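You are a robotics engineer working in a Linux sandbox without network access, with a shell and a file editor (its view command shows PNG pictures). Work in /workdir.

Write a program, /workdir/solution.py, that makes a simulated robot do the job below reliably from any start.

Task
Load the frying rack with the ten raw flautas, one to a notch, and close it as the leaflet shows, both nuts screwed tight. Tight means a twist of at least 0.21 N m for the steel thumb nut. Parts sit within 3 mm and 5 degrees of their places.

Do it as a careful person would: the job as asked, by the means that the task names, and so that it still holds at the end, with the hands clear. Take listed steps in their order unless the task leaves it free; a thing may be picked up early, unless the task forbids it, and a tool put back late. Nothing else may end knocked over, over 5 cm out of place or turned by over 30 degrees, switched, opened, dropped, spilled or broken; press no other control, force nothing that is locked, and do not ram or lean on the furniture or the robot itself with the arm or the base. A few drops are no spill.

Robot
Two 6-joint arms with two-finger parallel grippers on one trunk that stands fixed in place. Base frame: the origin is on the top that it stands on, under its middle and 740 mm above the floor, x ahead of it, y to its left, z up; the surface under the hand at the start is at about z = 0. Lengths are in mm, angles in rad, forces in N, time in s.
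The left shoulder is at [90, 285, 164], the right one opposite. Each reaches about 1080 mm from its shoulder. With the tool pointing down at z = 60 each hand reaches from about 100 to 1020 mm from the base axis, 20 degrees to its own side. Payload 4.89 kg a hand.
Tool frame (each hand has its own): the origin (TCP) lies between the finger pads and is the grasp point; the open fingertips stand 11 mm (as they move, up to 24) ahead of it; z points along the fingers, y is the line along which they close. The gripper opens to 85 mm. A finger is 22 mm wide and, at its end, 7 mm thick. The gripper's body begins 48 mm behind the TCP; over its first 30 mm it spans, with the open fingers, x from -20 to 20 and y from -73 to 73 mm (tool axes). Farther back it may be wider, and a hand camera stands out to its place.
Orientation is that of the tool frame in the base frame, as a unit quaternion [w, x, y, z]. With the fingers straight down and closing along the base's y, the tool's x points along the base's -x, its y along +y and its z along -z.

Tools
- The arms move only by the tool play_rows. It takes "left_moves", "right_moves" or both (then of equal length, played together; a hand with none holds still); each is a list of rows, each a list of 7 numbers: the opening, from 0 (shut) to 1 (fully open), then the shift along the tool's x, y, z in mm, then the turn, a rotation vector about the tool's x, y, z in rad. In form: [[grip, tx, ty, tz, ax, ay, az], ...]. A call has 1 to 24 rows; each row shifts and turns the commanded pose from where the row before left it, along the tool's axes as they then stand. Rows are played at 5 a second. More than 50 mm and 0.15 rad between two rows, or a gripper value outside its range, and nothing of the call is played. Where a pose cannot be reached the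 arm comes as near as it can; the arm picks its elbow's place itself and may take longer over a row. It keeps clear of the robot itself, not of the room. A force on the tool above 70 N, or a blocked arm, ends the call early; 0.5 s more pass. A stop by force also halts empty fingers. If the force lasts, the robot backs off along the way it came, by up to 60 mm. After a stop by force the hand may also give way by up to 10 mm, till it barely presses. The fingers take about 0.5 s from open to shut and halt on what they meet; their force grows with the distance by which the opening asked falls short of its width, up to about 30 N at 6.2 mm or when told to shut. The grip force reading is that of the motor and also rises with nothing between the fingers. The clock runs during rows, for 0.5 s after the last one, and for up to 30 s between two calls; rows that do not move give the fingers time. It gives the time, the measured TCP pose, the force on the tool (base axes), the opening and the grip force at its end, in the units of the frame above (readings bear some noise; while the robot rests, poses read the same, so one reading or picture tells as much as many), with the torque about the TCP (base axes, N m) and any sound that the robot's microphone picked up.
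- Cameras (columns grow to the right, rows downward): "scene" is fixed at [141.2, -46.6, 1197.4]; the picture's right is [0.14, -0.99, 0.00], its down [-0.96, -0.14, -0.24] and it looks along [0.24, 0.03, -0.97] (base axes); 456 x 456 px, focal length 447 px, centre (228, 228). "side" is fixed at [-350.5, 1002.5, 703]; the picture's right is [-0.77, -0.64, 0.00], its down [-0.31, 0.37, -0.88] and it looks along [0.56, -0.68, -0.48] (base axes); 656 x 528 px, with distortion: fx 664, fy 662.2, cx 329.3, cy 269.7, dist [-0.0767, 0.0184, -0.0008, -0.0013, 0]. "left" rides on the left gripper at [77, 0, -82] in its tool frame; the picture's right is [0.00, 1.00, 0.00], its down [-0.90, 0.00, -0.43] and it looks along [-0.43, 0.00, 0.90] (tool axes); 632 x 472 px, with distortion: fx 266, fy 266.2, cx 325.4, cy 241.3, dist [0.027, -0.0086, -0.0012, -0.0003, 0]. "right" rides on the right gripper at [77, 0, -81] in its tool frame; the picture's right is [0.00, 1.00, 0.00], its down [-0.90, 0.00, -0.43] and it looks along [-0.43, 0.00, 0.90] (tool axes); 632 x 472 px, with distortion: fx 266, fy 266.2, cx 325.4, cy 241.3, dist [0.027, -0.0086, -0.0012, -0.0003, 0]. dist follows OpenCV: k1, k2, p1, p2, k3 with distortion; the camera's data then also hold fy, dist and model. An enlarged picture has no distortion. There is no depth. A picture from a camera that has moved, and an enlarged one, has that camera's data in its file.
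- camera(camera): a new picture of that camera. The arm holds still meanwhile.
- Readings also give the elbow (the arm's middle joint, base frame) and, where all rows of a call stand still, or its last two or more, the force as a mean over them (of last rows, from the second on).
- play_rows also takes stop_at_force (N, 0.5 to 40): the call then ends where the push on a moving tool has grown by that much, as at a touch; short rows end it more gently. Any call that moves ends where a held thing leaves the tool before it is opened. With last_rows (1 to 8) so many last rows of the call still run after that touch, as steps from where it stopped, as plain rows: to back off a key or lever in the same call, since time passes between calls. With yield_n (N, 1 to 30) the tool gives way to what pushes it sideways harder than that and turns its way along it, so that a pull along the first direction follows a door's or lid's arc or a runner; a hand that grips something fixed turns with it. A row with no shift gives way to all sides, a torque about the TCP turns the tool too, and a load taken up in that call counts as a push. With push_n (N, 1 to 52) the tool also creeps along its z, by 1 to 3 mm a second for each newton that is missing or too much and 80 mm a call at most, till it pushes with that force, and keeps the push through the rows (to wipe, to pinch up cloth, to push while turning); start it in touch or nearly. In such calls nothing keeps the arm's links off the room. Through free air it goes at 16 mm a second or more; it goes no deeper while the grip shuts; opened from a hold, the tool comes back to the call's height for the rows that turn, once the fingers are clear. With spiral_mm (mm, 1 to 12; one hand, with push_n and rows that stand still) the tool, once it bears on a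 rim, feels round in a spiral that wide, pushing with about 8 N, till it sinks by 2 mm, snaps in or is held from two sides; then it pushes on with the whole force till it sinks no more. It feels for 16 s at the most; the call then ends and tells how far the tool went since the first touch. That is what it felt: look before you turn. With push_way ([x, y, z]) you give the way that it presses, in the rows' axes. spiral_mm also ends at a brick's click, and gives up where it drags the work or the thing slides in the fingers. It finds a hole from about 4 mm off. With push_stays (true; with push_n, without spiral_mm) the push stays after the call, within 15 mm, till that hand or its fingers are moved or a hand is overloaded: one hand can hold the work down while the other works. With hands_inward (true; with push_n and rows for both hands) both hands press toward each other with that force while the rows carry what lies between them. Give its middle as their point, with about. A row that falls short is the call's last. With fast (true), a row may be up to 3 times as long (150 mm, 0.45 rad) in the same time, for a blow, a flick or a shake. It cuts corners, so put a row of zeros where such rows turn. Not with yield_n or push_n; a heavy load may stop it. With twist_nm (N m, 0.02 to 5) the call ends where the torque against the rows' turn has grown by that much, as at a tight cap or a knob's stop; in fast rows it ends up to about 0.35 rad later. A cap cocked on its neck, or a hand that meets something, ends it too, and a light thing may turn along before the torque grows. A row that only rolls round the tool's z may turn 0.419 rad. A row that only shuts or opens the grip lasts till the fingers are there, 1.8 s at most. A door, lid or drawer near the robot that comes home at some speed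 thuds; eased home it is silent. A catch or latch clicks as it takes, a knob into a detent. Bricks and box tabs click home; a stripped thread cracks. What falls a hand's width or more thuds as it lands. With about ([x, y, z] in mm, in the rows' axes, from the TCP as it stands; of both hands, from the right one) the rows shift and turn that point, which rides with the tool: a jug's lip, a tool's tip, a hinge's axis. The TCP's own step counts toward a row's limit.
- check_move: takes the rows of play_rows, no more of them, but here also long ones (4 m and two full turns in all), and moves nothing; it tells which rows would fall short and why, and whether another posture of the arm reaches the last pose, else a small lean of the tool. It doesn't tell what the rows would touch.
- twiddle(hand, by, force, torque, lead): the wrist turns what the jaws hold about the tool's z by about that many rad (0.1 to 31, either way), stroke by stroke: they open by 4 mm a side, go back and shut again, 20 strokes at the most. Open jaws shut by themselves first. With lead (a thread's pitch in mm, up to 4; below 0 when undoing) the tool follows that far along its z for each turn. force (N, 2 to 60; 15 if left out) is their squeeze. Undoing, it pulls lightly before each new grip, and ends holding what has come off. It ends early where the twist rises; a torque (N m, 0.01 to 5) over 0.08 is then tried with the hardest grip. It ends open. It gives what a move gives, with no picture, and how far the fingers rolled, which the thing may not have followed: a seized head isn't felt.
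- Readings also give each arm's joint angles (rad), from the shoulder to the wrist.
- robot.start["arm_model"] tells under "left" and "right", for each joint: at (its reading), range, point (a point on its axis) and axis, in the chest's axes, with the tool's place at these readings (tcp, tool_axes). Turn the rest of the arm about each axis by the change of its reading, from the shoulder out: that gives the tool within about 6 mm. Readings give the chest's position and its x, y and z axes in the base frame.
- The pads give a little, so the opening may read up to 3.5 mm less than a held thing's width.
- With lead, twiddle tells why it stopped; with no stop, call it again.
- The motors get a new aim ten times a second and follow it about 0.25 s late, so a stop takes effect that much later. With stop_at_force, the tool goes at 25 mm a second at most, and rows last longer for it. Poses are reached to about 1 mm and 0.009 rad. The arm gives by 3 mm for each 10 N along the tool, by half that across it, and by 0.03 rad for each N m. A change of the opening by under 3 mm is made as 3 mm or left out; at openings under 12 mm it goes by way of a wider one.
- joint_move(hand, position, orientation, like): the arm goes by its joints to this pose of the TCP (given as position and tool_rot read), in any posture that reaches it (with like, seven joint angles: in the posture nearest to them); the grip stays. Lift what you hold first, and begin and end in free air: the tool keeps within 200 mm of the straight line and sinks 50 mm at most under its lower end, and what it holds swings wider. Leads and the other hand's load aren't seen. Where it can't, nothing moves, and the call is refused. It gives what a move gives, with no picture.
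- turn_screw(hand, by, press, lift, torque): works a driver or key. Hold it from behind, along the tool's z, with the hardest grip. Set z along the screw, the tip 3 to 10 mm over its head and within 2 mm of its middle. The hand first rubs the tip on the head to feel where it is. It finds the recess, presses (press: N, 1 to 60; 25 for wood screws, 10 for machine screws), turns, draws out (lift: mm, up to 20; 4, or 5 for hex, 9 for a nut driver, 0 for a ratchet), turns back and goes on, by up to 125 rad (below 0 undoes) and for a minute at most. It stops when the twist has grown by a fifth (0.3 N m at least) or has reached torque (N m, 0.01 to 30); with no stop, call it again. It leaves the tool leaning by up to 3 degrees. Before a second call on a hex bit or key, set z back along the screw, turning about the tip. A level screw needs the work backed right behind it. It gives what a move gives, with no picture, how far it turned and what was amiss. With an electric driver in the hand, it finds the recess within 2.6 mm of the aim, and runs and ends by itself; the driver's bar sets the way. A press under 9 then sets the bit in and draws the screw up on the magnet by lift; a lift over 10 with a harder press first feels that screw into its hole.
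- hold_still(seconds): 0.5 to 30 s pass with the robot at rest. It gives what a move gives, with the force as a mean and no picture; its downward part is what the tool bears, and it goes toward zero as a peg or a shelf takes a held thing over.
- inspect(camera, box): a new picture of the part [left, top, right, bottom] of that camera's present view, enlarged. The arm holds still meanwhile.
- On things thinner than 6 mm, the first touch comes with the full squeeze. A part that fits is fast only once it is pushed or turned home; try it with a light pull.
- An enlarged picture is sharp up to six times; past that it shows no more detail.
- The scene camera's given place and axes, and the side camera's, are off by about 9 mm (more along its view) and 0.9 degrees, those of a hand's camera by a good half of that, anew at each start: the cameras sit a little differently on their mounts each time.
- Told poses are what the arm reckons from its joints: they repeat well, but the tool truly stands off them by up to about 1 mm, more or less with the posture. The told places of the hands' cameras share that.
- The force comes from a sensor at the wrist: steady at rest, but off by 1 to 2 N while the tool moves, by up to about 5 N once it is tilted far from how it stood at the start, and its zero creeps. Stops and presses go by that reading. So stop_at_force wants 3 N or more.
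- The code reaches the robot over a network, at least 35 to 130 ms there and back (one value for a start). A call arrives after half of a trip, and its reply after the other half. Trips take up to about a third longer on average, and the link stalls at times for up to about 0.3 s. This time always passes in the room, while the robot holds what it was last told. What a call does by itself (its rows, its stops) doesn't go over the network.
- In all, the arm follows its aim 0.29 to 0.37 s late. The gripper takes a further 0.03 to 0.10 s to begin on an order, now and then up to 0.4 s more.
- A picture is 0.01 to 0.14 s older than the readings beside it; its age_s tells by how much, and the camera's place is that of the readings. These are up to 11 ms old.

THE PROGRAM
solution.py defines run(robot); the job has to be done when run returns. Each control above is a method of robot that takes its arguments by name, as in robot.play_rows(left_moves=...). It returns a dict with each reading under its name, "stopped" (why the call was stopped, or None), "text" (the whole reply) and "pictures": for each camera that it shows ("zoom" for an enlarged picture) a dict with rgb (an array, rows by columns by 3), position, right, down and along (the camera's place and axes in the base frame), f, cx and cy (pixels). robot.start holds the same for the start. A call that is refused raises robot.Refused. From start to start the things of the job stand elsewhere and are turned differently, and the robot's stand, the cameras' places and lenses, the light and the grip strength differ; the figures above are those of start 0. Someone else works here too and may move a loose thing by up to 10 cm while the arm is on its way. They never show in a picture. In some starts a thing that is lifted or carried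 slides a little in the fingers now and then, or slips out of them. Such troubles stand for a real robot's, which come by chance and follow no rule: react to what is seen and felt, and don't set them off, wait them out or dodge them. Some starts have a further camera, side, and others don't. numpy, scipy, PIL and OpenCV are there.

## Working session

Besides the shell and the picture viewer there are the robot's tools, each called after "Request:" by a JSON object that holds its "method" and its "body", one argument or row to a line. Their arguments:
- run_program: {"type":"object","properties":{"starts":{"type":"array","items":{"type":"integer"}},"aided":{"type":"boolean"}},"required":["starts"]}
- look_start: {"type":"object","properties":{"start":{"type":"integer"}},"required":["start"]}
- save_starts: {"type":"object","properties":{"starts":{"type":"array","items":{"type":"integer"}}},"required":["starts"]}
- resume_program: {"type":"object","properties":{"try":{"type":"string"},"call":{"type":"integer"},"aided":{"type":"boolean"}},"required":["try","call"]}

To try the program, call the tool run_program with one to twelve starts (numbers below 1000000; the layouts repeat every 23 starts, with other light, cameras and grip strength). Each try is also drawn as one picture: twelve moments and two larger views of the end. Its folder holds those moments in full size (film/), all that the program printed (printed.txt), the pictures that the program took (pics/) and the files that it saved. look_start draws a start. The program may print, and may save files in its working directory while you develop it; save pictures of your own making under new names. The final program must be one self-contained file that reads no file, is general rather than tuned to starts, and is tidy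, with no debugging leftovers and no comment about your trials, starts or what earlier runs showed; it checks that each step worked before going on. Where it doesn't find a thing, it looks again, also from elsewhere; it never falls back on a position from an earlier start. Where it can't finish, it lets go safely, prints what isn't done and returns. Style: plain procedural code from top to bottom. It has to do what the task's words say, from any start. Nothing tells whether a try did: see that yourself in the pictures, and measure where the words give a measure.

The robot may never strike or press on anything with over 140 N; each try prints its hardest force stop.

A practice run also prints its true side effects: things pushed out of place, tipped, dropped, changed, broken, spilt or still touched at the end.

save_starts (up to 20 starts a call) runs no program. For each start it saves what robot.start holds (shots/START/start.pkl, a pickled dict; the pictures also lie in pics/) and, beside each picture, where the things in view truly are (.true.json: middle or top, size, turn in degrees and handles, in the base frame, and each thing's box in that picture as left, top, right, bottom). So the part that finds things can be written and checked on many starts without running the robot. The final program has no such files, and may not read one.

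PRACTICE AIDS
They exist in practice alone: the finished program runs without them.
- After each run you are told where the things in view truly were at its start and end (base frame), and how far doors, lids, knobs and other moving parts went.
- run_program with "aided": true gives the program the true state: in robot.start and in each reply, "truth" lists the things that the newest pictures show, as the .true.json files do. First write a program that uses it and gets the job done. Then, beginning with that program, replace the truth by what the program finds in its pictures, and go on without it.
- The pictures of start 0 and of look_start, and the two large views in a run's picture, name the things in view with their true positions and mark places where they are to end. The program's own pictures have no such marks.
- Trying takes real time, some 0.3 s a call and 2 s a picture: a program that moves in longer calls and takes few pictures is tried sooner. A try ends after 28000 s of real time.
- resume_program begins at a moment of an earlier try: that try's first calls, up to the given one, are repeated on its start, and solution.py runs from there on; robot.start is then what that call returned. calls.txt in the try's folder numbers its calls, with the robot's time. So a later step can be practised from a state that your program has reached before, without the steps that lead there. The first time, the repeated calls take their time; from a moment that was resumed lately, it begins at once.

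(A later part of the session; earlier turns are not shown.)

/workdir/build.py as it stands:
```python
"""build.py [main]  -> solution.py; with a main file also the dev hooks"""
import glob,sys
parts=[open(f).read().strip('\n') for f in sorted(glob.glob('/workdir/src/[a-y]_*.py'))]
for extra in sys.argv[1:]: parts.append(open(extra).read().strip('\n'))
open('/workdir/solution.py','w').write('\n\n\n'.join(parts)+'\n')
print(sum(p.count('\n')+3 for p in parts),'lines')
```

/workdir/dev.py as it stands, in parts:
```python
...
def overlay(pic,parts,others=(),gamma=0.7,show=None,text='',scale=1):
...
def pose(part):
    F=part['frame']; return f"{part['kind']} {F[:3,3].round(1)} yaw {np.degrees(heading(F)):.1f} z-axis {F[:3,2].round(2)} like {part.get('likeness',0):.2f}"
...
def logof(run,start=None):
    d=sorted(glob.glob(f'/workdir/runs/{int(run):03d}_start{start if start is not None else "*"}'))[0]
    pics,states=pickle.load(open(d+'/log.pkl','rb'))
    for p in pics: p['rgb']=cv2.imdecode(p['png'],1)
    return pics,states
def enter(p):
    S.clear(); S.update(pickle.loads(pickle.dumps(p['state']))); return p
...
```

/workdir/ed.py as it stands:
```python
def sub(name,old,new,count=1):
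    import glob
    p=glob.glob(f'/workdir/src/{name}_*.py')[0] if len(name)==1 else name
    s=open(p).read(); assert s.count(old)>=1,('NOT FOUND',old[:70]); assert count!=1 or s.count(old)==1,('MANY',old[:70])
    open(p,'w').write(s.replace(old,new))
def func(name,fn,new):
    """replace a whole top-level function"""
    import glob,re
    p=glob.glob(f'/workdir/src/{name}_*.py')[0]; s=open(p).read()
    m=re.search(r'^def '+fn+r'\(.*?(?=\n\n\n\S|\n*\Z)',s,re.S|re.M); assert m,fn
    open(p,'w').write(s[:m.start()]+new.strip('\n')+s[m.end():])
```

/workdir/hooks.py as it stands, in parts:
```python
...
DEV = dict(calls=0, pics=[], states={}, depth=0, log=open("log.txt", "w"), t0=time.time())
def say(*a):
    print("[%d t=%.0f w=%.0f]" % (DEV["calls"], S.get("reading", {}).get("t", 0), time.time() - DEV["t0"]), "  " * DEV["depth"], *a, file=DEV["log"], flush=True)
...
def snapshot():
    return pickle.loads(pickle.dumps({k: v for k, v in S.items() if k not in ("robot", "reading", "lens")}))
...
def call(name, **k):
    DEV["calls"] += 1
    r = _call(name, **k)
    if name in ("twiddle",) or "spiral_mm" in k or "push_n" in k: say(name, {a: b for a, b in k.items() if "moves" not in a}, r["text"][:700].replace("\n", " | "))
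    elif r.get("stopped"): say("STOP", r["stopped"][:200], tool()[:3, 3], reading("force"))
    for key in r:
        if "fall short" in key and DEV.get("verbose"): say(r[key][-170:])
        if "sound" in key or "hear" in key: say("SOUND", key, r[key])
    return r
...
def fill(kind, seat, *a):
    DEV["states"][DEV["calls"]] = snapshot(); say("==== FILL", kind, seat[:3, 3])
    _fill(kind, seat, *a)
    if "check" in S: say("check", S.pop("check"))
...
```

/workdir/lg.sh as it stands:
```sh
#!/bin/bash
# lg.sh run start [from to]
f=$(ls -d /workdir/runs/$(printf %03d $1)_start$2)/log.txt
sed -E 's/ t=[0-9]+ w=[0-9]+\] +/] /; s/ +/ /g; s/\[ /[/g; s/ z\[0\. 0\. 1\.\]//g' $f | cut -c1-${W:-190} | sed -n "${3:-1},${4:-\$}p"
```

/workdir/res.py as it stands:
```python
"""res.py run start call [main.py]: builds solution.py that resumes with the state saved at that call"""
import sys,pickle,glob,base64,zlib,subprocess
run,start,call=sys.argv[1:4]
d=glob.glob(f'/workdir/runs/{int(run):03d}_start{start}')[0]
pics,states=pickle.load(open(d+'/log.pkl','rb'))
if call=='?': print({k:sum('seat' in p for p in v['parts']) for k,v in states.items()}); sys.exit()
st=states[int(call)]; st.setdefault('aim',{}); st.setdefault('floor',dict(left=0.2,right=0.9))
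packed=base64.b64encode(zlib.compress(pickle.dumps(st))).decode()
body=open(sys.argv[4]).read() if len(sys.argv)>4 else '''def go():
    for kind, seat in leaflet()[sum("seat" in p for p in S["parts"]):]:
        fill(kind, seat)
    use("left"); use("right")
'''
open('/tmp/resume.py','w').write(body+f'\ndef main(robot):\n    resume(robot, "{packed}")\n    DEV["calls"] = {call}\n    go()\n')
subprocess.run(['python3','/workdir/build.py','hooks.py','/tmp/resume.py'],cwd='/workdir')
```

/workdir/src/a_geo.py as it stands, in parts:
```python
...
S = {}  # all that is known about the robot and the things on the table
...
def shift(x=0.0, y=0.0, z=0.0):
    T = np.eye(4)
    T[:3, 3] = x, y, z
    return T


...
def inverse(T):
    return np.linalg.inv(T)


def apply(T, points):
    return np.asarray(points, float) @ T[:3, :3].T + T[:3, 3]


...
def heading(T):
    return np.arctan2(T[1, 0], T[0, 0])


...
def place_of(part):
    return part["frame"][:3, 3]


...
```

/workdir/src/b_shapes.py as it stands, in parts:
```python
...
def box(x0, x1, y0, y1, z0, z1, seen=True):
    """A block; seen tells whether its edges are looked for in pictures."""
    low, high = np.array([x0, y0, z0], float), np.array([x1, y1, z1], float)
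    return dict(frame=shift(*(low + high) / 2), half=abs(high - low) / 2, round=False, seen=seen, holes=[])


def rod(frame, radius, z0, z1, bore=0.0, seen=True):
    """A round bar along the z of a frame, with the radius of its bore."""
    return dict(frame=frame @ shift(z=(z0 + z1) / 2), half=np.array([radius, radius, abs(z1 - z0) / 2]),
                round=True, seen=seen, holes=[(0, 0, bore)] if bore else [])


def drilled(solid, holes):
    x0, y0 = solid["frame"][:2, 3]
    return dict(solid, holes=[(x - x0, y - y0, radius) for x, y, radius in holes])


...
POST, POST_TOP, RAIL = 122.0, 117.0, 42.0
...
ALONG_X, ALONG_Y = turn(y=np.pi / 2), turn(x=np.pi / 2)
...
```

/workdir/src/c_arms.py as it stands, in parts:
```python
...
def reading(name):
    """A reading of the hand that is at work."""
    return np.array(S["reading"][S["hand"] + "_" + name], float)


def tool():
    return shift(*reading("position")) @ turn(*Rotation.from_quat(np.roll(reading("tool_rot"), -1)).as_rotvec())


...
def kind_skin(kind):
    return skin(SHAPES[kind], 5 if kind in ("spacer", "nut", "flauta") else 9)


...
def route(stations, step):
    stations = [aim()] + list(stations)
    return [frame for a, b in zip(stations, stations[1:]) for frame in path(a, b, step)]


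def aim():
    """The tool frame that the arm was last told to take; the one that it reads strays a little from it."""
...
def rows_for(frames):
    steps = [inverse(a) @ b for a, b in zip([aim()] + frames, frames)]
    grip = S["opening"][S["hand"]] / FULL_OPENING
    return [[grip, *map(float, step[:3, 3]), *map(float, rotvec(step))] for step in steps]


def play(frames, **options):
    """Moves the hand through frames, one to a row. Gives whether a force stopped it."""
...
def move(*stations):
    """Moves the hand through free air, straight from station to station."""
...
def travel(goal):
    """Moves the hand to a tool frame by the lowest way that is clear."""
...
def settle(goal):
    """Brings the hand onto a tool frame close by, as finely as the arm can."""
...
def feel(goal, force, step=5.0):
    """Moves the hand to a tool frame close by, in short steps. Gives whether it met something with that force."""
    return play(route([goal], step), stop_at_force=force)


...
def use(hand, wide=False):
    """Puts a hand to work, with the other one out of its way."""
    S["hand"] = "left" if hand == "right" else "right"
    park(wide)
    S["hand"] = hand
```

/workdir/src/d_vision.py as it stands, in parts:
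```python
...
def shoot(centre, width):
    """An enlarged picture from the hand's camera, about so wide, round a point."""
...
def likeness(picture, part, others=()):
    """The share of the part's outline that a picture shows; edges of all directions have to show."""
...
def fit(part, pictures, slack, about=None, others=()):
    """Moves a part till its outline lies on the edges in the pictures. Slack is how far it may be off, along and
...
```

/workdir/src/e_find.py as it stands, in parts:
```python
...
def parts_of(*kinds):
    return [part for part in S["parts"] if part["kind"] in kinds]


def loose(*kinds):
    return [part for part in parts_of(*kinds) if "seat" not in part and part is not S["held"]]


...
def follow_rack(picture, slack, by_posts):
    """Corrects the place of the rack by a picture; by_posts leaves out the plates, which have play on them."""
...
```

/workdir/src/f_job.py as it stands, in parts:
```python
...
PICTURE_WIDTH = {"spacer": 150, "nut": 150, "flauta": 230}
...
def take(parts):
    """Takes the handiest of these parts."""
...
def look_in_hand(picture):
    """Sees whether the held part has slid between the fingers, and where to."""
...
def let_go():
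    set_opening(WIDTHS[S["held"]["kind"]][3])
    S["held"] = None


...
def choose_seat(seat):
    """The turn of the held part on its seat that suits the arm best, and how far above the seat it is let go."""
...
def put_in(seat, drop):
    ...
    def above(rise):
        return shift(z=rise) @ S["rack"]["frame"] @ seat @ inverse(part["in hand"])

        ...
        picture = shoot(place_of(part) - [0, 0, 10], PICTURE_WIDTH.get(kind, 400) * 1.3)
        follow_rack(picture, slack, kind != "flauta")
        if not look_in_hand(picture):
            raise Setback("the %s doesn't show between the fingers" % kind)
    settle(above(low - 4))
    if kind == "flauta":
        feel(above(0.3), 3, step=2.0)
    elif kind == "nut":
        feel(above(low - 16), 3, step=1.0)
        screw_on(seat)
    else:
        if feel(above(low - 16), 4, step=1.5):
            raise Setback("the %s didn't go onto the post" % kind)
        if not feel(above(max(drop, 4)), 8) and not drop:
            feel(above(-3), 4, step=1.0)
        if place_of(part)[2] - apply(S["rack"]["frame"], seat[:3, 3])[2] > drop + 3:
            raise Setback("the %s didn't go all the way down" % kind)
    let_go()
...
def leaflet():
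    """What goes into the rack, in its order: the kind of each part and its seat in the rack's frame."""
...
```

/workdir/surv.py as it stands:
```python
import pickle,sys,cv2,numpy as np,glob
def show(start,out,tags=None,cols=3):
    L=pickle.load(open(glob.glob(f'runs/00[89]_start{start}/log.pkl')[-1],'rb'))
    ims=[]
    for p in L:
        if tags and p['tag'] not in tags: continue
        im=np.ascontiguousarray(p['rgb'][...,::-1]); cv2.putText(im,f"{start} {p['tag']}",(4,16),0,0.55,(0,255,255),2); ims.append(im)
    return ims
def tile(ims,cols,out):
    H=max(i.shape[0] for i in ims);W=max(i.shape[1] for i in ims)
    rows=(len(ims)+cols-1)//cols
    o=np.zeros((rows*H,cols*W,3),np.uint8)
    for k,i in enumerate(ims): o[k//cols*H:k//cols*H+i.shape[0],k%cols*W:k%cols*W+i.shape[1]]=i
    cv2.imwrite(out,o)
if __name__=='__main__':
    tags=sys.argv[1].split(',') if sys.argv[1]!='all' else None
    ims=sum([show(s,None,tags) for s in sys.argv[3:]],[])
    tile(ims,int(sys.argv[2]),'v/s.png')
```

```bash
cd /workdir; W=900 ./lg.sh 17 0 | grep -v END | head -40
```

```text
[562] ==== FILL nut [-122. 0. 108.5]
[566] choose_grip -> right [nut[238.4 -473.2 22.5] yaw-0.0 L0.70, T[243.3 -478.1 41.7] yaw-0.79 lean[0.21 0.21]]
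[567] travel -> T[270.4 -505.2 165.9] yaw-0.79 lean[0.21 0.21]
[568] set_opening -> 42 None at [269.5 -504.9 166.7] F[-0.2 -0.2 0. ] w42.1 g0.1
[569] refit -> True [pic0] nut[238.2 -473.4 21.5] yaw-0.0 L0.94
[570] feel -> False at [251.7 -487.5 84.6] F[-0.7 -0.5 0.5] w42.1 g0.1 err[-0.8 0.21 0.87]
[571] refit -> True [pic0, pic1] nut[238.2 -473.4 21.5] yaw-0.1 L0.85
[572] feel -> False at [250.9 -486.4 79.5] F[0.2 -0.8 0.3] w42.1 g0.1 err[-0.53 0.23 0.55]
[573] feel -> False at [242.3 -478. 41.3] F[-0.6 -0.7 0.2] w42.1 g0.1 err[-0.78 0.27 0.57]
[574] set_opening -> 0 None at [242.3 -478. 41.4] F[-0.7 -0.6 0.7] w28.1 g30.2
[575] choose_seat -> None
[575] set_down
[576] look_in_hand -> True pic2 [0.08 -0.04 20.88] rot[296. 0. -955.] kept 0.82 slid 0.82 [0.22 -0.04 20.67]
[578] travel -> T[144.4 -165.5 93.9] yaw0.79 lean[-0.21 0.21]
[579] feel -> False at [144.1 -165.4 39.2] F[-0.6 -1.5 0. ] w28.1 g29.8 err[-0.29 0.14 -0.72]
[580] STOP stopped in row 9 (right hand): the force on the tool changed by as much as was asked; the commanded pose now lies on the row's line, as far along as the tool got [144.3 -165.7 33.7] [0. -0.9 0.5]
[580] feel -> True at [144.3 -165.7 33.7] F[0. -0.9 0.5] w28.1 g29.6 err[-0.09 -0.16 3.78]
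[581] set_opening -> 36 None at [144.3 -165.7 33.6] F[-0.2 -0.8 0.2] w35.9 g0.1
[583] choose_grip -> right [nut[139.9 -170.1 13.7] yaw89.9 z[-0. 0. 1.] L0.85, T[139.9 -170.1 33.9] yaw0.79 lean[0. -0.]]
[584] travel -> T[139.9 -170.1 163.9] yaw0.79 lean[0. -0.]
[585] set_opening -> 42 None at [140.2 -169.1 163.3] F[-0.5 -0.5 0.1] w42.1 g0.1
[586] refit -> True [pic3] nut[140.1 -170.2 13.8] yaw89.9 z[-0. 0. 1.] L0.90
[587] feel -> False at [140.4 -169.4 79.1] F[-0.2 -0.4 0.8] w42.1 g0.0 err[0.26 0.81 0.01]
[588] refit -> True [pic3, pic4] nut[140.1 -170.4 14.2] yaw89.9 z[-0. 0. 1.] L0.84
[589] feel -> False at [140. -169.5 74.6] F[0. -0.3 0.7] w42.1 g0.1 err[-0.14 0.86 0.13]
[590] feel -> False at [140.1 -169.8 35.3] F[-0.4 0. 0.2] w42.1 g0.0 err[-0.04 0.56 0.83]
[591] set_opening -> 0 None at [140.1 -169.9 35.3] F[-1.1 -0.9 4.2] w28.1 g29.4
[593] choose_seat -> [F[-122. 0. 108.5], 0]
[593] put_in F[-122. 0. 108.5] 0
[595] travel -> T[258.2 84.4 192.9] yaw1.07 lean[0. -0.]
[596] follow_rack -> pic5 base[321.9 -19.1 0.8] yaw-58. L0.47
[596] look_in_hand -> True pic5 [0.38 -0.05 21.11] rot[-1. 0. -1000.] kept 0.67 slid 0.65 [0.53 -0.04 20.97]
[597] feel -> False at [257.7 85.1 183.5] F[-0.1 0.2 -0.2] w28.1 g29.4 err[-0.1 0.09 0.57]
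[598] feel -> False at [257.5 85. 161.4] F[-0.6 -0.1 0.2] w28.1 g30.3 err[-0.3 -0.01 0.47]
[599] follow_rack -> pic6 base[321.7 -19.2 0.9] yaw-58. L0.51
[599] look_in_hand -> True pic6 [0.38 -0.04 21.14] rot[-2. 0. -1000.] kept 0.60 slid 0.64 [0.46 -0.04 21.13]
[600] settle -> [-0.24 0.11 -0.04] [-2. -1. -4.]
[601] feel -> False at [257.6 85.2 145.8] F[-0.1 -0.2 -0.2] w28.1 g29.9 err[-0.08 0.37 0.74]
[601] before [257.6 85.2 145.8] [257.45 84.94 124.66]
[602] twiddle {'hand': 'right', 'by': 12.5, 'force': 15, 'torque': 0.3, 'lead': 1.25} t: 947.3 | left_position: [430.4, 480.4, 330.4] | left_tool_rot: [0.0, 0.002, 1.0, -0.001] | left_force: [0.0, 0.4, -1.2] | left_mean force: [-0.12, 0.25, -1.14] | left_wrist_torque: [-0.06, -0.03, -0.02] | left_width: 27.5 | left_grip_force: 0.1 | left_joint angles: [-0.527, -0.339, 0.0, 1.89, 1.55, 1.571, -0.531] | left_elbow: [-59.0, 342.9, 565.2] | right_position: [257.3, 85.6, 147.1] | right_tool_rot: [0.001, -0.654, 0.756, 0.002] | right_force: [0.4, -0.6, 0.1] | right_mean force: [1.05, -1.08, 4.29] | right_wrist_torque: [0.1, 0.04, 0.04] | right_width: 0.0 | right_grip_force: 22.6 | right_joint angles: [0.948, 0.197, 0.0, 1.885, 2.084, 1.567, -0.478] | right_elbow: [102.9, -347.9, 581.1] | chest position: [-0.0, -0.0, 16
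```

```bash
cd /workdir; grep -E "twiddle|STOP|SOUND" runs/017_start0/log.txt | cut -c600-1300; W=500 ./lg.sh 17 0 | grep -v END | tail -n +39 | grep -v twiddle | head -30; cat runs/017_start0/calls.txt | tail -8; ls runs/017_start0/film runs/017_start0/pics
```

```text
 -1.08, 4.29] | right_wrist_torque: [0.1, 0.04, 0.04] | right_width: 0.0 | right_grip_force: 22.6 | right_joint angles: [0.948, 0.197, 0.0, 1.885, 2.084, 1.567, -0.478] | right_elbow: [102.9, -347.9, 581.1] | chest position: [-0.0, -0.0, 16
[601] before [257.6 85.2 145.8] [257.45 84.94 124.66]
[602] [257.3 85.6 147.1] (array([0., 0., 0.]), np.float64(1.4263670644894813)) [0.4 -0.6 0.1] 0.0 ['stopped', 'text', 't', 'left_position', 'left_tool_rot', 'left_force', 'left_mean force', 'left_wrist_torque', 'left_width', 'left_grip_force', 'left_joint angles', 'left_elbow', 'right_position', 'right_tool_rot', 'right_force', 'right_mean force', 'right_wrist_torque', 'right_width', 'right_grip_force', 'right_joint angles', 'right_elbow', 'chest position', 'chest axes', 'fingers rolled', 'strok
[603] set_opening -> 36 None at [257.3 85.5 148.3] F[-0.4 -0.4 0.3] w35.9 g0.1
[605] follow_rack -> pic7 base[322.1 -19. 0.7] yaw-58. L0.41
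[605] check (0.8320785290737452, array([0.61, -0.55, 5.84]))
[606] travel -> T[430. -480. 330.] yaw0.00 lean[0. -0.]
599 923.2 s inspect
600 925.8 s play_rows
601 929.3 s play_rows
602 947.3 s twiddle
603 948.5 s play_rows
604 950.0 s play_rows
605 950.0 s inspect
606 955.8 s play_rows
runs/017_start0/film:
00_732s.png
01_771s.png
02_771s.png
03_812s.png
04_812s.png
05_855s.png
06_855s.png
07_903s.png
08_903s.png
09_956s.png
10_956s.png
11_956s.png

runs/017_start0/pics:
621_zoom.json
621_zoom.png
628_zoom.json
628_zoom.png
630_zoom.json
630_zoom.png
635_zoom.json
635_zoom.png
645_zoom.json
645_zoom.png
648_zoom.json
648_zoom.png
656_zoom.json
656_zoom.png
659_zoom.json
659_zoom.png
665_zoom.json
665_zoom.png
```

View /workdir/runs/017_start0/film.png

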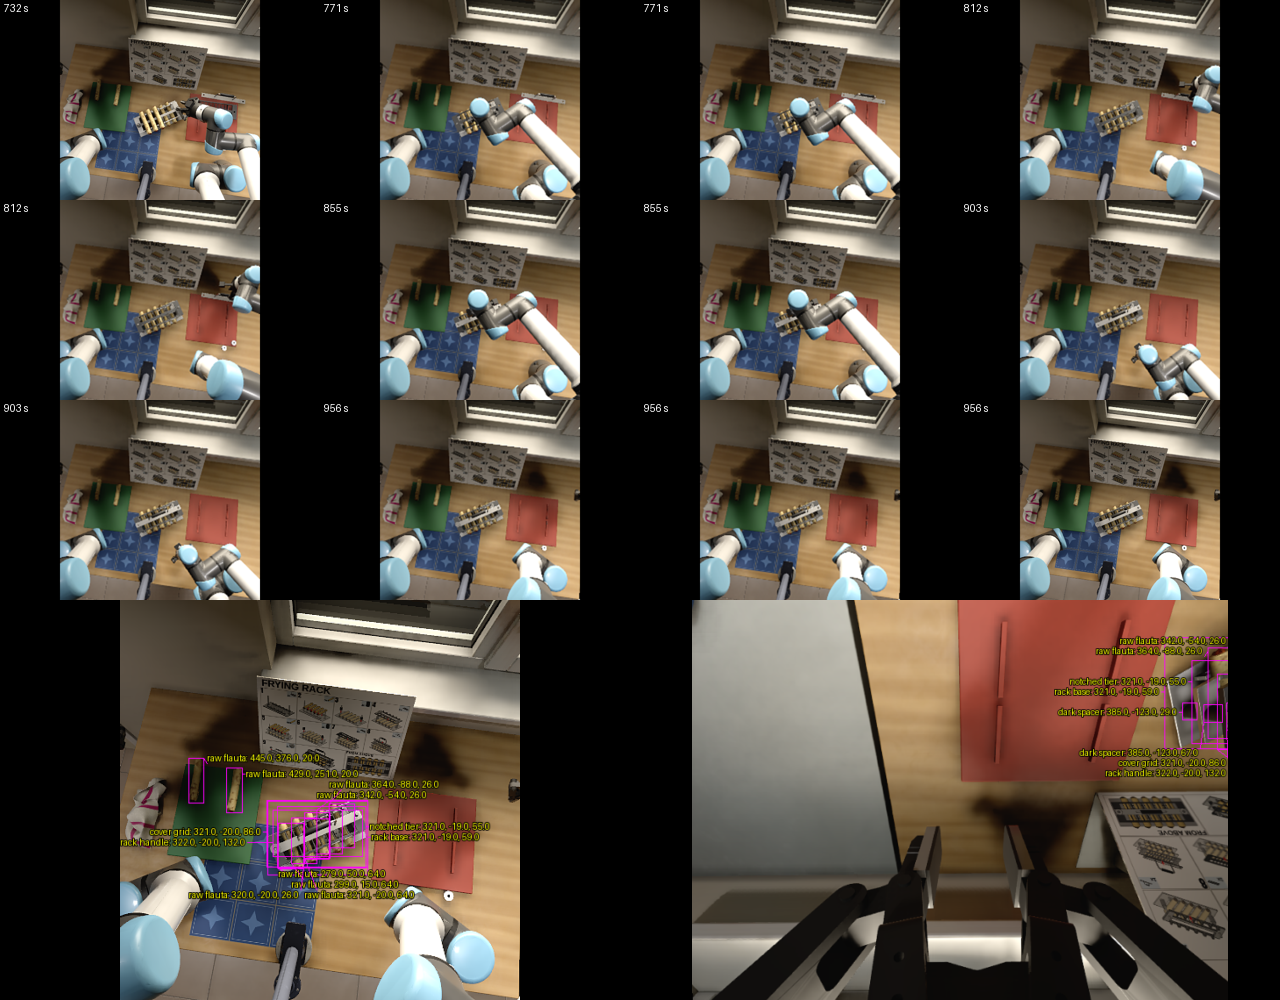

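```bash
cd /workdir; python3 - <<'EOF'
from ed import *
sub('hooks.py','''say(name, {a: b for a, b in k.items() if "moves" not in a}, r["text"][:700].replace("\\n", " | "))''',
'''say(name, {a: b for a, b in k.items() if "moves" not in a and a != "hand"}, {a: b for a, b in r.items() if not a.startswith(("left_", "right_", "chest")) and a not in ("text", "t", "pictures")}, tool()[:3, 3], reading("force"), reading("wrist_torque"), reading("width"))''')
sub('f','feel(above(low - 16), 3, step=1.0)\n        screw','feel(above(low - 16), 3, step=1.0) or feel(above(0), 3, step=1.0)\n        screw')
EOF
cat > /tmp/g1.py <<'EOF'
def screw_on(seat):
    say("before", tool()[:3,3], S["held"]["frame"][:3,3])
    for i in range(10):
        reply = call("twiddle", hand=S["hand"], by=6.28, force=15, torque=0.3, lead=1.25)
        if i==0: say(reply["text"][-600:])
        if reply["stopped"]:
            break
    say(reply["text"][-600:])
    S["held"]["in hand"] = inverse(tool()) @ S["held"]["frame"]
def go():
    for kind, seat in leaflet()[-2:]:
        fill(kind, seat)
    DEV["states"][DEV["calls"]] = snapshot()
    use("left"); use("right")
EOF
python3 res.py 16 0 562 /tmp/g1.py
```

```text
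1393 lines
```

Request:
{"method": "resume_program", "body": {
  "try": "016_start0",
  "call": 562
}}

```text
start 0: the program ran to its end; ended at 1363 s after 97 calls; force stops 0; side effects: none; picture: runs/018_start0/film.png
truly, at the start (base frame, mm): rack base middle [321.0, -19.0, 59.0], turned 122.0 degrees; raw flauta middle [276.0, 389.0, 20.0], turned -89.0 degrees; raw flauta middle [277.0, 342.0, 20.0], turned -89.0 degrees; raw flauta middle [278.0, 295.0, 20.0], turned -89.0 degrees; raw flauta middle [279.0, 248.0, 20.0], turned -89.0 degrees; raw flauta middle [280.0, 201.0, 20.0], turned -89.0 degrees; dark spacer middle [184.0, -269.0, 15.0], turned -94.0 degrees; dark spacer middle [190.0, -226.0, 15.0], turned -153.0 degrees; raw flauta middle [426.0, 392.0, 20.0], turned -89.0 degrees; raw flauta middle [427.0, 345.0, 20.0], turned -89.0 degrees; raw flauta middle [428.0, 298.0, 20.0], turned -89.0 degrees; raw flauta middle [429.0, 251.0, 20.0], turned -89.0 degrees; raw flauta middle [430.0, 204.0, 20.0], turned -89.0 degrees; dark spacer middle [238.0, -311.0, 23.0], turned -90.0 degrees; dark spacer middle [186.0, -356.0, 10.0], turned -92.0 degrees; notched tier middle [315.0, -345.0, 31.0], turned -90.0 degrees
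truly, at the end (base frame, mm): rack base middle [319.0, -20.0, 59.0], turned 121.0 degrees; raw flauta middle [278.0, 49.0, 26.0], turned -58.0 degrees; raw flauta middle [340.0, -55.0, 26.0], turned -58.0 degrees; raw flauta middle [277.0, 49.0, 64.0], turned -58.0 degrees; raw flauta middle [298.0, 14.0, 64.0], turned -58.0 degrees; dark spacer middle [383.0, -124.0, 29.0], turned -143.0 degrees; raw flauta middle [362.0, -89.0, 26.0], turned -58.0 degrees; raw flauta middle [445.0, 376.0, 20.0], turned 93.0 degrees; raw flauta middle [319.0, -21.0, 64.0], turned -59.0 degrees; raw flauta middle [429.0, 251.0, 20.0], turned -89.0 degrees; raw flauta middle [318.0, -21.0, 26.0], turned -58.0 degrees; dark spacer middle [383.0, -124.0, 67.0], turned -6.0 degrees; notched tier middle [319.0, -20.0, 54.0], turned 121.0 degrees; cover grid middle [319.0, -21.0, 86.0], turned -59.0 degrees; rack handle middle [320.0, -21.0, 132.0], turned -59.0 degrees; steel thumb nut middle [383.0, -124.0, 105.0], turned -97.0 degrees
```

```bash
cd /workdir; W=520 ./lg.sh 18 0 | grep -v END | tail -n +34 | grep -vE "travel|refit|set_opening -> 42|choose"
```

```text
[598] feel -> False at [258.1 85.5 160.8] F[-0.2 0. -0.3] w28.1 g29.9 err[0.06 0.24 -0.03]
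[599] follow_rack -> pic6 base[321.8 -18.9 0.9] yaw-58. L0.51
[599] look_in_hand -> True pic6 [0.58 -0.05 21.09] rot[-2. 0. -1000.] kept 0.52 slid 0.53 [0.57 -0.05 21.16]
[600] settle -> [0.04 0.02 0.12] [-1. 3. 1.]
[601] feel -> False at [258. 85.4 145. ] F[0. -0.3 0. ] w28.1 g29.1 err[0.07 -0.02 -0.02]
[602] STOP stopped in row 9 (right hand): the force on the tool changed by as much as was asked; the commanded pose now lies on the row's line, as far along as the tool got [257.8 85.6 137.5] [-1.2 -0.2 1.2]
[602] feel -> True at [257.8 85.6 137.5] F[-1.2 -0.2 1.2] w28.1 g30.2 err[-0.13 0.18 6.98]
[602] before [257.8 85.6 137.5] [257.53 85.04 116.41]
[603] twiddle {'by': 6.28, 'force': 15, 'torque': 0.3, 'lead': 1.25} {'stopped': None, 'fingers rolled': 6.283, 'strokes': 4} [257.4 85.2 136.1] [-0.1 0.2 0.2] [-0.02 -0.04 0.02] 42.1
[603] th: 27.5
left_grip_force: 0.0
left_joint angles: [-0.527, -0.339, 0.0, 1.89, 1.55, 1.571, -0.531]
left_elbow: [-59.0, 343.1, 564.9]
right_position: [257.4, 85.2, 136.1]
right_tool_rot: [0.004, -0.514, 0.858, 0.002]
right_force: [-0.1, 0.2, 0.2]
right_mean force: [-0.21, 0.01, 0.4]
right_wrist_torque: [-0.02, -0.04, 0.02]
right_width: 42.1
right_grip_force: 0.0
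right_joint angles: [0.948, 0.208, 0.0, 1.906, 2.124, 1.571, -0.131]
right_elbow: [104.9, -345.0, 580.1]
chest position: [-0.0, -0.0, 164.1]
chest axes: [[1.0, 0.0, 0.0], [0.0, 1.0, 0.0], [0.0, 0.0, 1.0]]
fingers rolled: 6.283
strokes: 4
[604] twiddle {'by': 6.28, 'force': 15, 'torque': 0.3, 'lead': 1.25} {'stopped': None, 'fingers rolled': 6.283, 'strokes': 4} [257. 85.1 134.8] [-0.7 0. 0.5] [0.01 -0.11 0.01] 42.1
[605] twiddle {'by': 6.28, 'force': 15, 'torque': 0.3, 'lead': 1.25} {'stopped': None, 'fingers rolled': 6.283, 'strokes': 4} [256.5 84.6 133.9] [0.4 -0.1 0.1] [0.02 0.03 0.04] 42.1
[606] twiddle {'by': 6.28, 'force': 15, 'torque': 0.3, 'lead': 1.25} {'stopped': None, 'fingers rolled': 6.283, 'strokes': 4} [256.4 85. 132.4] [-0.1 -0.4 0.3] [0.1 -0.04 0.03] 42.1
[607] twiddle {'by': 6.28, 'force': 15, 'torque': 0.3, 'lead': 1.25} {'stopped': None, 'fingers rolled': 6.283, 'strokes': 4} [255.8 84.6 130.6] [0.2 -0.3 0.3] [0.04 0. 0.04] 42.1
[608] twiddle {'by': 6.28, 'force': 15, 'torque': 0.3, 'lead': 1.25} {'stopped': None, 'fingers rolled': 6.283, 'strokes': 4} [255. 84.6 128.7] [0. -0.2 0.1] [0.04 -0.02 0.05] 42.1
[609] twiddle {'by': 6.28, 'force': 15, 'torque': 0.3, 'lead': 1.25} {'stopped': 'the twist at the wrist rose to the torque asked for', 'fingers rolled': 0.698, 'strokes': 2} [254.9 83.8 129.5] [-0.3 -0.3 0. ] [0.04 -0.05 0.04] 42.4
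[609] 39, 0.0, 1.89, 1.55, 1.571, -0.531]
left_elbow: [-59.0, 343.1, 564.9]
right_position: [254.9, 83.8, 129.5]
right_tool_rot: [0.014, -0.57, 0.822, -0.013]
right_force: [-0.3, -0.3, 0.0]
right_mean force: [0.04, -0.44, 0.24]
right_wrist_torque: [0.04, -0.05, 0.04]
right_width: 42.4
right_grip_force: 0.0
right_joint angles: [0.967, 0.215, 0.0, 1.922, 2.152, 1.604, -0.246]
right_elbow: [106.0, -342.0, 579.0]
chest position: [-0.0, -0.0, 164.1]
chest axes: [[1.0, 0.0, 0.0], [0.0, 1.0, 0.0], [0.0, 0.0, 1.0]]
fingers rolled: 0.698
strokes: 2
stopped: the twist at the wrist rose to the torque asked for
[610] set_opening -> 36 None at [254.9 83.7 129.4] F[0. -0.4 0.2] w36.5 g0.0
[612] follow_rack -> pic7 base[320.8 -19.1 0.8] yaw-57. L0.50
[612] check (0.8648286046252328, array([0. , -0.05, 0.02]))
[612] ==== FILL nut [122. 0. 108.5]
[617] feel -> False at [235.5 -423.1 73.1] F[-0.1 -1.2 0.1] w42.4 g0.1 err[0.26 -0.85 1.46]
[619] feel -> False at [232.5 -422.6 67.4] F[0.1 -1.7 0. ] w42.4 g0.1 err[-0.11 -0.24 1. ]
[620] feel -> False at [213.8 -421.6 31.8] F[-0.2 -1.7 -0.2] w42.4 g0.1 err[0.36 0.74 0.5 ]
[621] set_opening -> 0 None at [212.9 -422.1 31.6] F[-0.2 -1.1 -0.3] w27.3 g29.6
[622] set_down
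[623] look_in_hand -> True pic10 [1.53 -0.04 21.14] rot[480. -0. -877.] kept 0.74 slid 0.80 [1.49 -0.04 21.51]
[626] feel -> False at [149. -161.8 37.7] F[0. -1.3 -0.4] w27.3 g29.7 err[0.91 0.04 -0.11]
[627] STOP stopped in row 8 (right hand): the force on the tool changed by as much as was asked; the commanded pose now lies on the row's line, as far along as the tool got [148.8 -162. 32. ] [0.4 -1. 0. ]
[627] feel -> True at [148.8 -162. 32. ] F[0.4 -1. 0. ] w26.7 g29.7 err[0.71 -0.16 4.19]
[628] set_opening -> 36 None at [148.8 -162. 31.9] F[0.5 -1.4 -0.2] w35.9 g0.0
[634] feel -> False at [141.4 -169.7 79.8] F[0.2 -0.8 0.6] w42.1 g0.1 err[0.71 0.62 0.83]
[636] feel -> False at [141.1 -170. 75.6] F[-0.1 -0.5 0.2] w42.1 g0.0 err[0.52 0.5 0.61]
[637] feel -> False at [140.6 -170.4 35.8] F[0. -0.7 0.8] w42.1 g0.1 err[0.02 0.1 0.81]
[638] set_opening -> 0 None at [140.6 -170.4 35.9] F[-0.2 -0.6 1.1] w26.7 g30.2
[640] put_in F[122. 0. 108.5] 0
[642] follow_rack -> pic13 base[320.2 -19.5 1.2] yaw-58. L0.50
[642] look_in_hand -> True pic13 [0.07 -0.07 21.19] rot[1. -0. -1000.] kept 0.86 slid 0.88 [-0.25 -0.06 21.56]
[643] feel -> False at [384.3 -123.2 183.3] F[0. -0.1 -0.2] w26.7 g30.1 err[-0.39 -0.19 -0.06]
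[644] feel -> False at [384.1 -123.4 160.9] F[-0.1 -0.4 -0.1] w26.7 g29.1 err[-0.59 -0.39 -0.46]
[645] follow_rack -> pic14 base[319.8 -20.1 1.1] yaw-58. L0.57
[645] look_in_hand -> True pic14 [0.07 -0.1 21.23] rot[1. 0. -1000.] kept 0.85 slid 0.88 [-0.36 -0.09 21.81]
[646] settle -> [0.13 0.1 0.16] [-4. -1. 3.]
[647] feel -> False at [384.1 -123.5 145.2] F[0.1 -0.7 -0.1] w26.7 g30.3 err[-0.34 -0.01 -0.16]
[648] STOP stopped in row 8 (right hand): the force on the tool changed by as much as was asked; the commanded pose now lies on the row's line, as far along as the tool got [384.1 -122.8 138.7] [-0.5 -0.2 0.4]
[648] feel -> True at [384.1 -122.8 138.7] F[-0.5 -0.2 0.4] w25.9 g29.8 err[-0.34 0.69 7.84]
[648] before [384.1 -122.8 138.7] [383.99 -122.82 117.47]
[649] twiddle {'by': 6.28, 'force': 15, 'torque': 0.3, 'lead': 1.25} {'stopped': None, 'fingers rolled': 6.283, 'strokes': 4} [385.1 -123. 136.8] [0.2 -0.2 0.4] [0.06 -0.01 0.04] 39.2
[649] th: 27.5
left_grip_force: 0.0
left_joint angles: [-0.527, -0.339, 0.0, 1.89, 1.55, 1.571, -0.531]
left_elbow: [-59.0, 343.1, 564.9]
right_position: [385.1, -123.0, 136.8]
right_tool_rot: [-0.005, -0.017, 1.0, -0.002]
right_force: [0.2, -0.2, 0.4]
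right_mean force: [0.13, -0.32, 0.2]
right_wrist_torque: [0.06, -0.01, 0.04]
right_width: 39.2
right_grip_force: 0.0
right_joint angles: [0.431, -0.023, 0.0, 2.155, 2.122, 1.571, 0.396]
right_elbow: [47.9, -418.0, 588.9]
chest position: [-0.0, -0.0, 164.1]
chest axes: [[1.0, 0.0, 0.0], [0.0, 1.0, 0.0], [0.0, 0.0, 1.0]]
fingers rolled: 6.283
strokes: 4
[650] twiddle {'by': 6.28, 'force': 15, 'torque': 0.3, 'lead': 1.25} {'stopped': None, 'fingers rolled': 6.283, 'strokes': 4} [384.6 -123. 135.4] [-0.2 -0.8 0.8] [0.11 -0.04 0.02] 39.2
[651] twiddle {'by': 6.28, 'force': 15, 'torque': 0.3, 'lead': 1.25} {'stopped': None, 'fingers rolled': 6.283, 'strokes': 4} [385.1 -123.1 133.8] [-0.4 -0.7 0.4] [0.11 -0.07 0.05] 39.2
[652] twiddle {'by': 6.28, 'force': 15, 'torque': 0.3, 'lead': 1.25} {'stopped': None, 'fingers rolled': 6.283, 'strokes': 4} [385.1 -123.2 132.8] [0.2 -0.5 0.2] [0.09 -0.01 0.03] 39.2
[653] twiddle {'by': 6.28, 'force': 15, 'torque': 0.3, 'lead': 1.25} {'stopped': None, 'fingers rolled': 6.283, 'strokes': 4} [384.5 -123.4 131. ] [-0.5 -0.2 0.2] [0.02 -0.09 0.04] 39.2
[654] twiddle {'by': 6.28, 'force': 15, 'torque': 0.3, 'lead': 1.25} {'stopped': None, 'fingers rolled': 6.283, 'strokes': 4} [384. -123.3 130. ] [0.2 -0.4 0.1] [0.08 0. 0.04] 39.2
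[655] twiddle {'by': 6.28, 'force': 15, 'torque': 0.3, 'lead': 1.25} {'stopped': 'the twist at the wrist rose to the torque asked for', 'fingers rolled': 0.349, 'strokes': 2} [383.7 -123.6 130. ] [-0.1 -0.6 -0.3] [0.09 -0.04 0.05] 39.2
[655] 0.0, 1.89, 1.55, 1.571, -0.531]
left_elbow: [-59.0, 343.1, 564.9]
right_position: [383.7, -123.6, 130.0]
right_tool_rot: [-0.009, 0.242, 0.97, -0.013]
right_force: [-0.1, -0.6, -0.3]
right_mean force: [-0.08, -0.5, -0.28]
right_wrist_torque: [0.09, -0.04, 0.05]
right_width: 39.2
right_grip_force: 0.0
right_joint angles: [0.436, -0.005, 0.0, 2.155, 2.119, 1.581, 0.927]
right_elbow: [55.0, -415.0, 589.0]
chest position: [-0.0, -0.0, 164.1]
chest axes: [[1.0, 0.0, 0.0], [0.0, 1.0, 0.0], [0.0, 0.0, 1.0]]
fingers rolled: 0.349
strokes: 2
stopped: the twist at the wrist rose to the torque asked for
[656] set_opening -> 36 None at [383.7 -123.6 129.9] F[0. -0.6 -0.3] w36.5 g0.0
[658] follow_rack -> pic15 base[319. -20.4 1.1] yaw-58. L0.55
[658] check (0.8556231666933457, array([0.19, 0.12, 0.2 ]))
```

```bash
cd /workdir; cat > /tmp/g1.py <<'EOF'
def felt():
    call("play_rows", **{S["hand"] + "_moves": rows_for([aim()] * 4)})
    return np.concatenate([reading("mean force"), reading("wrist_torque")])
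def experiment(seat, drop):
    part = S["held"]; kind = part["kind"]
    underside = apply(seat, kind_skin(kind))[:, 2].min()
    def at(z, x=0, y=0):
        return S["rack"]["frame"] @ shift(x, y, z - underside) @ seat @ inverse(part["in hand"])
    travel(at(150))
    for z, slack in ((150, 2.0), (125, 0.8)):
        move(at(z))
        picture = shoot(place_of(part) - [0, 0, 10], PICTURE_WIDTH.get(kind, 400) * 1.3)
        follow_rack(picture, slack, True); look_in_hand(picture)
    settle(at(121)); zero = felt(); R = S["rack"]["frame"]
    def show(tag):
        f = felt() - zero
        P = inverse(R) @ part["frame"] @ inverse(seat)
        say("X", tag, "pos", P[:3, 3] + [0, 0, underside], "yaw %.0f" % (1000 * heading(P)), "F", R[:3, :3].T @ f[:3], "M", R[:3, :3].T @ f[3:])
    show("zero"); show("zero")
    play(route([at(100)], 3.0)); show("thread")
    for x in (1, 2, 3, 0, -1, -2, -3, 0):
        play([at(100, x)]); show("x%.1f" % x)
    for z in (94, 93, 92, 91, 90, 89, 88, 87, 94):
        play([at(z, 0, 1.4)]); show("z%.0f" % z)
    look_in_hand(shoot(place_of(part) - [0, 0, 10], 520))
    play([at(94)]); show("94")
    for z in (92, 90, 88, 86, 84):
        play([at(z)]); show("z%.0f" % z)
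    for x in (0.7, 1.4, 2.1, 0, -0.7, -1.4, -2.1, 0):
        play([at(84, x)]); show("x%.1f" % x)
    for z in (83, 82, 81, 80, 82):
        play([at(z)]); show("z%.0f" % z)
def go():
    take(loose("grid"))
    experiment(*choose_seat(shift(z=81.5)))
    let_go(); move(shift(z=100) @ tool())
EOF
python3 res.py 15 0 477 /tmp/g1.py
```

```text
1415 lines
```

Request:
{"method": "resume_program", "body": {
  "try": "015_start0",
  "call": 477
}}

```text
start 0: the program ran to its end; ended at 860 s after 99 calls; force stops 0; side effects: none; picture: runs/019_start0/film.png
truly, at the start (base frame, mm): rack base middle [321.0, -19.0, 59.0], turned 122.0 degrees; raw flauta middle [276.0, 389.0, 20.0], turned -89.0 degrees; raw flauta middle [277.0, 342.0, 20.0], turned -89.0 degrees; raw flauta middle [278.0, 295.0, 20.0], turned -89.0 degrees; raw flauta middle [279.0, 248.0, 20.0], turned -89.0 degrees; raw flauta middle [280.0, 201.0, 20.0], turned -89.0 degrees; dark spacer middle [184.0, -269.0, 15.0], turned -94.0 degrees; dark spacer middle [190.0, -226.0, 15.0], turned -153.0 degrees; raw flauta middle [426.0, 392.0, 20.0], turned -89.0 degrees; raw flauta middle [427.0, 345.0, 20.0], turned -89.0 degrees; raw flauta middle [428.0, 298.0, 20.0], turned -89.0 degrees; raw flauta middle [429.0, 251.0, 20.0], turned -89.0 degrees; raw flauta middle [430.0, 204.0, 20.0], turned -89.0 degrees; dark spacer middle [238.0, -311.0, 23.0], turned -90.0 degrees; dark spacer middle [186.0, -356.0, 10.0], turned -92.0 degrees; notched tier middle [315.0, -345.0, 31.0], turned -90.0 degrees
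truly, at the end (base frame, mm): rack base middle [321.0, -19.0, 59.0], turned 121.0 degrees; raw flauta middle [280.0, 50.0, 26.0], turned -58.0 degrees; raw flauta middle [342.0, -54.0, 26.0], turned -58.0 degrees; raw flauta middle [279.0, 50.0, 64.0], turned -58.0 degrees; raw flauta middle [299.0, 15.0, 64.0], turned -58.0 degrees; raw flauta middle [301.0, 16.0, 26.0], turned -59.0 degrees; dark spacer middle [385.0, -123.0, 29.0], turned -143.0 degrees; dark spacer middle [258.0, 85.0, 67.0], turned -121.0 degrees; raw flauta middle [364.0, -88.0, 26.0], turned -58.0 degrees; raw flauta middle [445.0, 376.0, 20.0], turned 93.0 degrees; raw flauta middle [321.0, -20.0, 64.0], turned -59.0 degrees; raw flauta middle [429.0, 251.0, 20.0], turned -89.0 degrees; raw flauta middle [320.0, -20.0, 26.0], turned -58.0 degrees; dark spacer middle [257.0, 85.0, 29.0], turned -42.0 degrees; dark spacer middle [385.0, -123.0, 67.0], turned -6.0 degrees; notched tier middle [321.0, -19.0, 55.0], turned 121.0 degrees
```

```bash
cd /workdir; ./lg.sh 19 0 | grep -E " X |look_in|follow|Error|line"
```

```text
[491] follow_rack -> pic2 base[321.3 -19.4 1.2] yaw-58. L0.64
[491] look_in_hand -> True pic2 [-21.99 0.02 18.06] rot[3. 2. -1000.] kept 0.67 slid 0.69 [-21.69 0.02 17.8 ]
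[493] follow_rack -> pic3 base[321.2 -19.3 1.1] yaw-58. L0.62
[493] look_in_hand -> True pic3 [-21.87 0.02 17.97] rot[1. 2. -1000.] kept 0.69 slid 0.70 [-21.66 0.02 17.94]
[498] X zero pos [0.07 -0.35 121.09] yaw -1 F [-0. 0.01 -0.01] M [0.02 -0.02 0. ]
[499] X zero pos [0.07 -0.35 121.09] yaw -1 F [0.01 0.03 0. ] M [-0.05 -0.02 0. ]
[501] X thread pos [0.36 -0.19 100.01] yaw -3 F [-0.05 -0.19 0.77] M [0.09 -0.03 -0.01]
[503] X x1.0 pos [1.08 -0.06 100.35] yaw -3 F [-1.74 1.92 0.38] M [0.1 -0.19 0.04]
[505] X x2.0 pos [0.92 -0.24 100.32] yaw -3 F [-3.96 2.18 0.24] M [0.11 -0.32 0.04]
[507] X x3.0 pos [0.49 -0.05 99.96] yaw -3 F [-11.54 1.88 2.01] M [0.09 0.19 -0.03]
[509] X x0.0 pos [0.61 -0.27 100.15] yaw 1 F [-8.43 0.81 0.41] M [0.09 0.25 0. ]
[511] X x-1.0 pos [0.8 -0.32 100.24] yaw 1 F [-3.93 1.74 0.16] M [0.09 0.24 -0.12]
[513] X x-2.0 pos [-0.87 -0.29 99.15] yaw -1 F [0.93 -0.67 0.29] M [0.09 -0.04 -0.07]
[515] X x-3.0 pos [-1.03 0.31 99.49] yaw -1 F [5.14 1.45 -0.43] M [0.02 -0. -0.14]
[517] X x0.0 pos [0.43 1.03 100.38] yaw 5 F [-0.73 0.21 0.67] M [0.01 -0.09 -0.05]
[519] X z94 pos [0.26 0.8 94.34] yaw 3 F [-0.08 -0.41 0.16] M [0.02 -0. -0.01]
[521] X z93 pos [0.55 0.89 93.27] yaw 5 F [-0.22 -0.47 0.32] M [0.04 0.01 -0.01]
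[523] X z92 pos [0. 1.21 92.34] yaw 1 F [0.1 -0.41 0.45] M [-0. 0.05 -0.04]
[525] X z91 pos [0.15 1.33 91.24] yaw 3 F [0.07 -0.22 0.48] M [-0. -0.02 -0.03]
[527] X z90 pos [-1.03 1.62 90.1 ] yaw 3 F [0.02 -0.28 0.78] M [0.02 -0.01 0.01]
[529] X z89 pos [0.33 1.55 88.59] yaw 3 F [-0.08 -0.35 -0.05] M [0.09 0.03 0.01]
[531] X z88 pos [-0.05 1.31 87.49] yaw 3 F [-0.38 -0.31 -0.01] M [0.04 -0.06 0.02]
[533] X z87 pos [-0.05 1.31 87.49] yaw 3 F [-0.36 -0.31 -0.01] M [0.08 -0.02 0.03]
[535] X z94 pos [-0.36 1.39 94.09] yaw 3 F [-0.2 -0.15 0.06] M [0.02 -0.08 -0.01]
[536] look_in_hand -> True pic4 [-21.88 0.01 17.96] rot[-2. 6. -1000.] kept 0.67 slid 0.69 [-21.68 0.01 18.03]
[538] X 94 pos [-0.14 0.05 94.09] yaw -0 F [0.02 0.01 0.15] M [0.02 -0.05 0. ]
[540] X z92 pos [-0.14 0.05 91.89] yaw -0 F [0.33 -0.24 0.46] M [0.02 -0. -0.02]
[542] X z90 pos [-0.08 0.13 89.69] yaw -0 F [0. 0.02 -0.32] M [0.05 -0.05 -0.03]
[544] X z88 pos [-0.01 -0.16 88.72] yaw -0 F [0.49 0.2 1.67] M [0.02 0.06 -0.01]
[546] X z86 pos [-0.58 -0.1 86.32] yaw -0 F [0.34 0.42 3.36] M [0.08 0.32 -0.01]
[548] X z84 pos [-0.44 0.45 84.84] yaw -0 F [0.61 0.3 4.42] M [0.1 0.26 -0.02]
[550] X x0.7 pos [0.52 0.07 84.81] yaw -2 F [-2.5 1.22 3.68] M [0.03 -0.23 -0.29]
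[552] X x1.4 pos [0.38 0.32 84.66] yaw -2 F [-4.15 0.99 5.77] M [0.11 0.22 -0.33]
[554] X x2.1 pos [-0.04 0.32 84.54] yaw -0 F [-8.55 -0.46 6.03] M [0.09 0.3 0.06]
[556] X x0.0 pos [0.86 0.18 83.47] yaw -0 F [-5.2 1.5 2.67] M [0.13 -0.17 -0.07]
[558] X x-0.7 pos [0.8 -0.2 83.48] yaw -2 F [-0.72 -0.06 0.47] M [0.06 -0.12 -0.04]
[560] X x-1.4 pos [-0.32 0. 83.62] yaw -2 F [-0.02 2.15 0.22] M [0.11 -0.05 -0.23]
[562] X x-2.1 pos [-0.32 0. 83.62] yaw -2 F [-0.22 2.3 0.24] M [0.14 -0.12 -0.07]
[564] X x0.0 pos [0.33 -0.22 83.59] yaw -2 F [-1.06 2.38 0.47] M [0.1 -0.16 -0.09]
[566] X z83 pos [0.65 -0.22 82.96] yaw -2 F [-0.22 -0.03 1.76] M [0.08 -0.21 -0.11]
[568] X z82 pos [1.16 0.12 81.85] yaw -0 F [-0.36 0.31 4.28] M [0.18 -0.34 -0.18]
[570] X z81 pos [1.12 0.12 81.75] yaw 2 F [-0.14 0.57 4.23] M [0.15 -0.36 -0.18]
[572] X z80 pos [0.19 0.14 80.39] yaw -2 F [0.29 2.98 4.42] M [0.07 -0.38 -0.07]
[574] X z82 pos [-0.32 -0.12 81.62] yaw -2 F [0.09 0.22 0.26] M [0.04 -0.06 -0.05]
```

```bash
cd /workdir; cat > /tmp/h.py <<'EOF'
exec(open('/workdir/dev.py').read())
pics,states=logof(16,0)
def shape(r,z,h,seen=True):
    return [drilled(box(-136, 136, -12.5, 12.5, 0, 5), [(-POST, 0, 5), (POST, 0, 5)]),
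               rod(shift(z=z) @ ALONG_X, r, -h, h, seen=seen), rod(shift(z=z) @ ALONG_X, 3, -55, 55, seen=False)]+ [rod(shift(x), 3, 5, z, seen=False) for x in (-55, 55)]
enter(pics[13]); H=parts_of('handle')[0]
P=[pics[i] for i in (9,10,11,12,13)]
H=fit(dict(H,shape=shape(9,76,40,False)),P,[2,2,2,.02,.005,.01]); print(pose(H))
H=fit(H,P,[1,1,1,.02,.005,.01]); print(pose(H))
res=[]
for r in (8.5,9,9.5):
  for z in (73,74,75,76,77):
    for h in (38,39,40,41):
        g=dict(kind='handle',frame=H['frame'],shape=[shape(r,z,h)[1]])
        res.append((np.mean([likeness(p,g) for p in P]),r,z,h))
print(np.array(sorted(res)[::-1][:8]))
_,r,z,h=max(res)
ims=[overlay(p,[dict(H,shape=shape(r,z,h))],scale=1) for p in P[:3]]
tile([im[:,200:450] for im in ims],3,'v/s.png')
im=cv2.imread('v/s.png'); cv2.imwrite('v/s.png',cv2.resize(im,None,fx=1.8,fy=1.8,interpolation=cv2.INTER_CUBIC))
EOF
python3 /tmp/h.py
```

```text
handle [ 499.9 -400.3    7. ] yaw 88.1 z-axis [-0.    0.01  1.  ] like 0.76
handle [ 499.9 -400.3    7. ] yaw 88.1 z-axis [-0.    0.01  1.  ] like 0.76
[[ 0.42  9.   76.   39.  ]
 [ 0.41  9.   77.   39.  ]
 [ 0.4   9.5  74.   40.  ]
 [ 0.39  9.   75.   39.  ]
 [ 0.38  9.5  73.   40.  ]
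 [ 0.38  8.5  77.   39.  ]
 [ 0.38  8.5  76.   39.  ]
 [ 0.38  9.5  76.   38.  ]]
```

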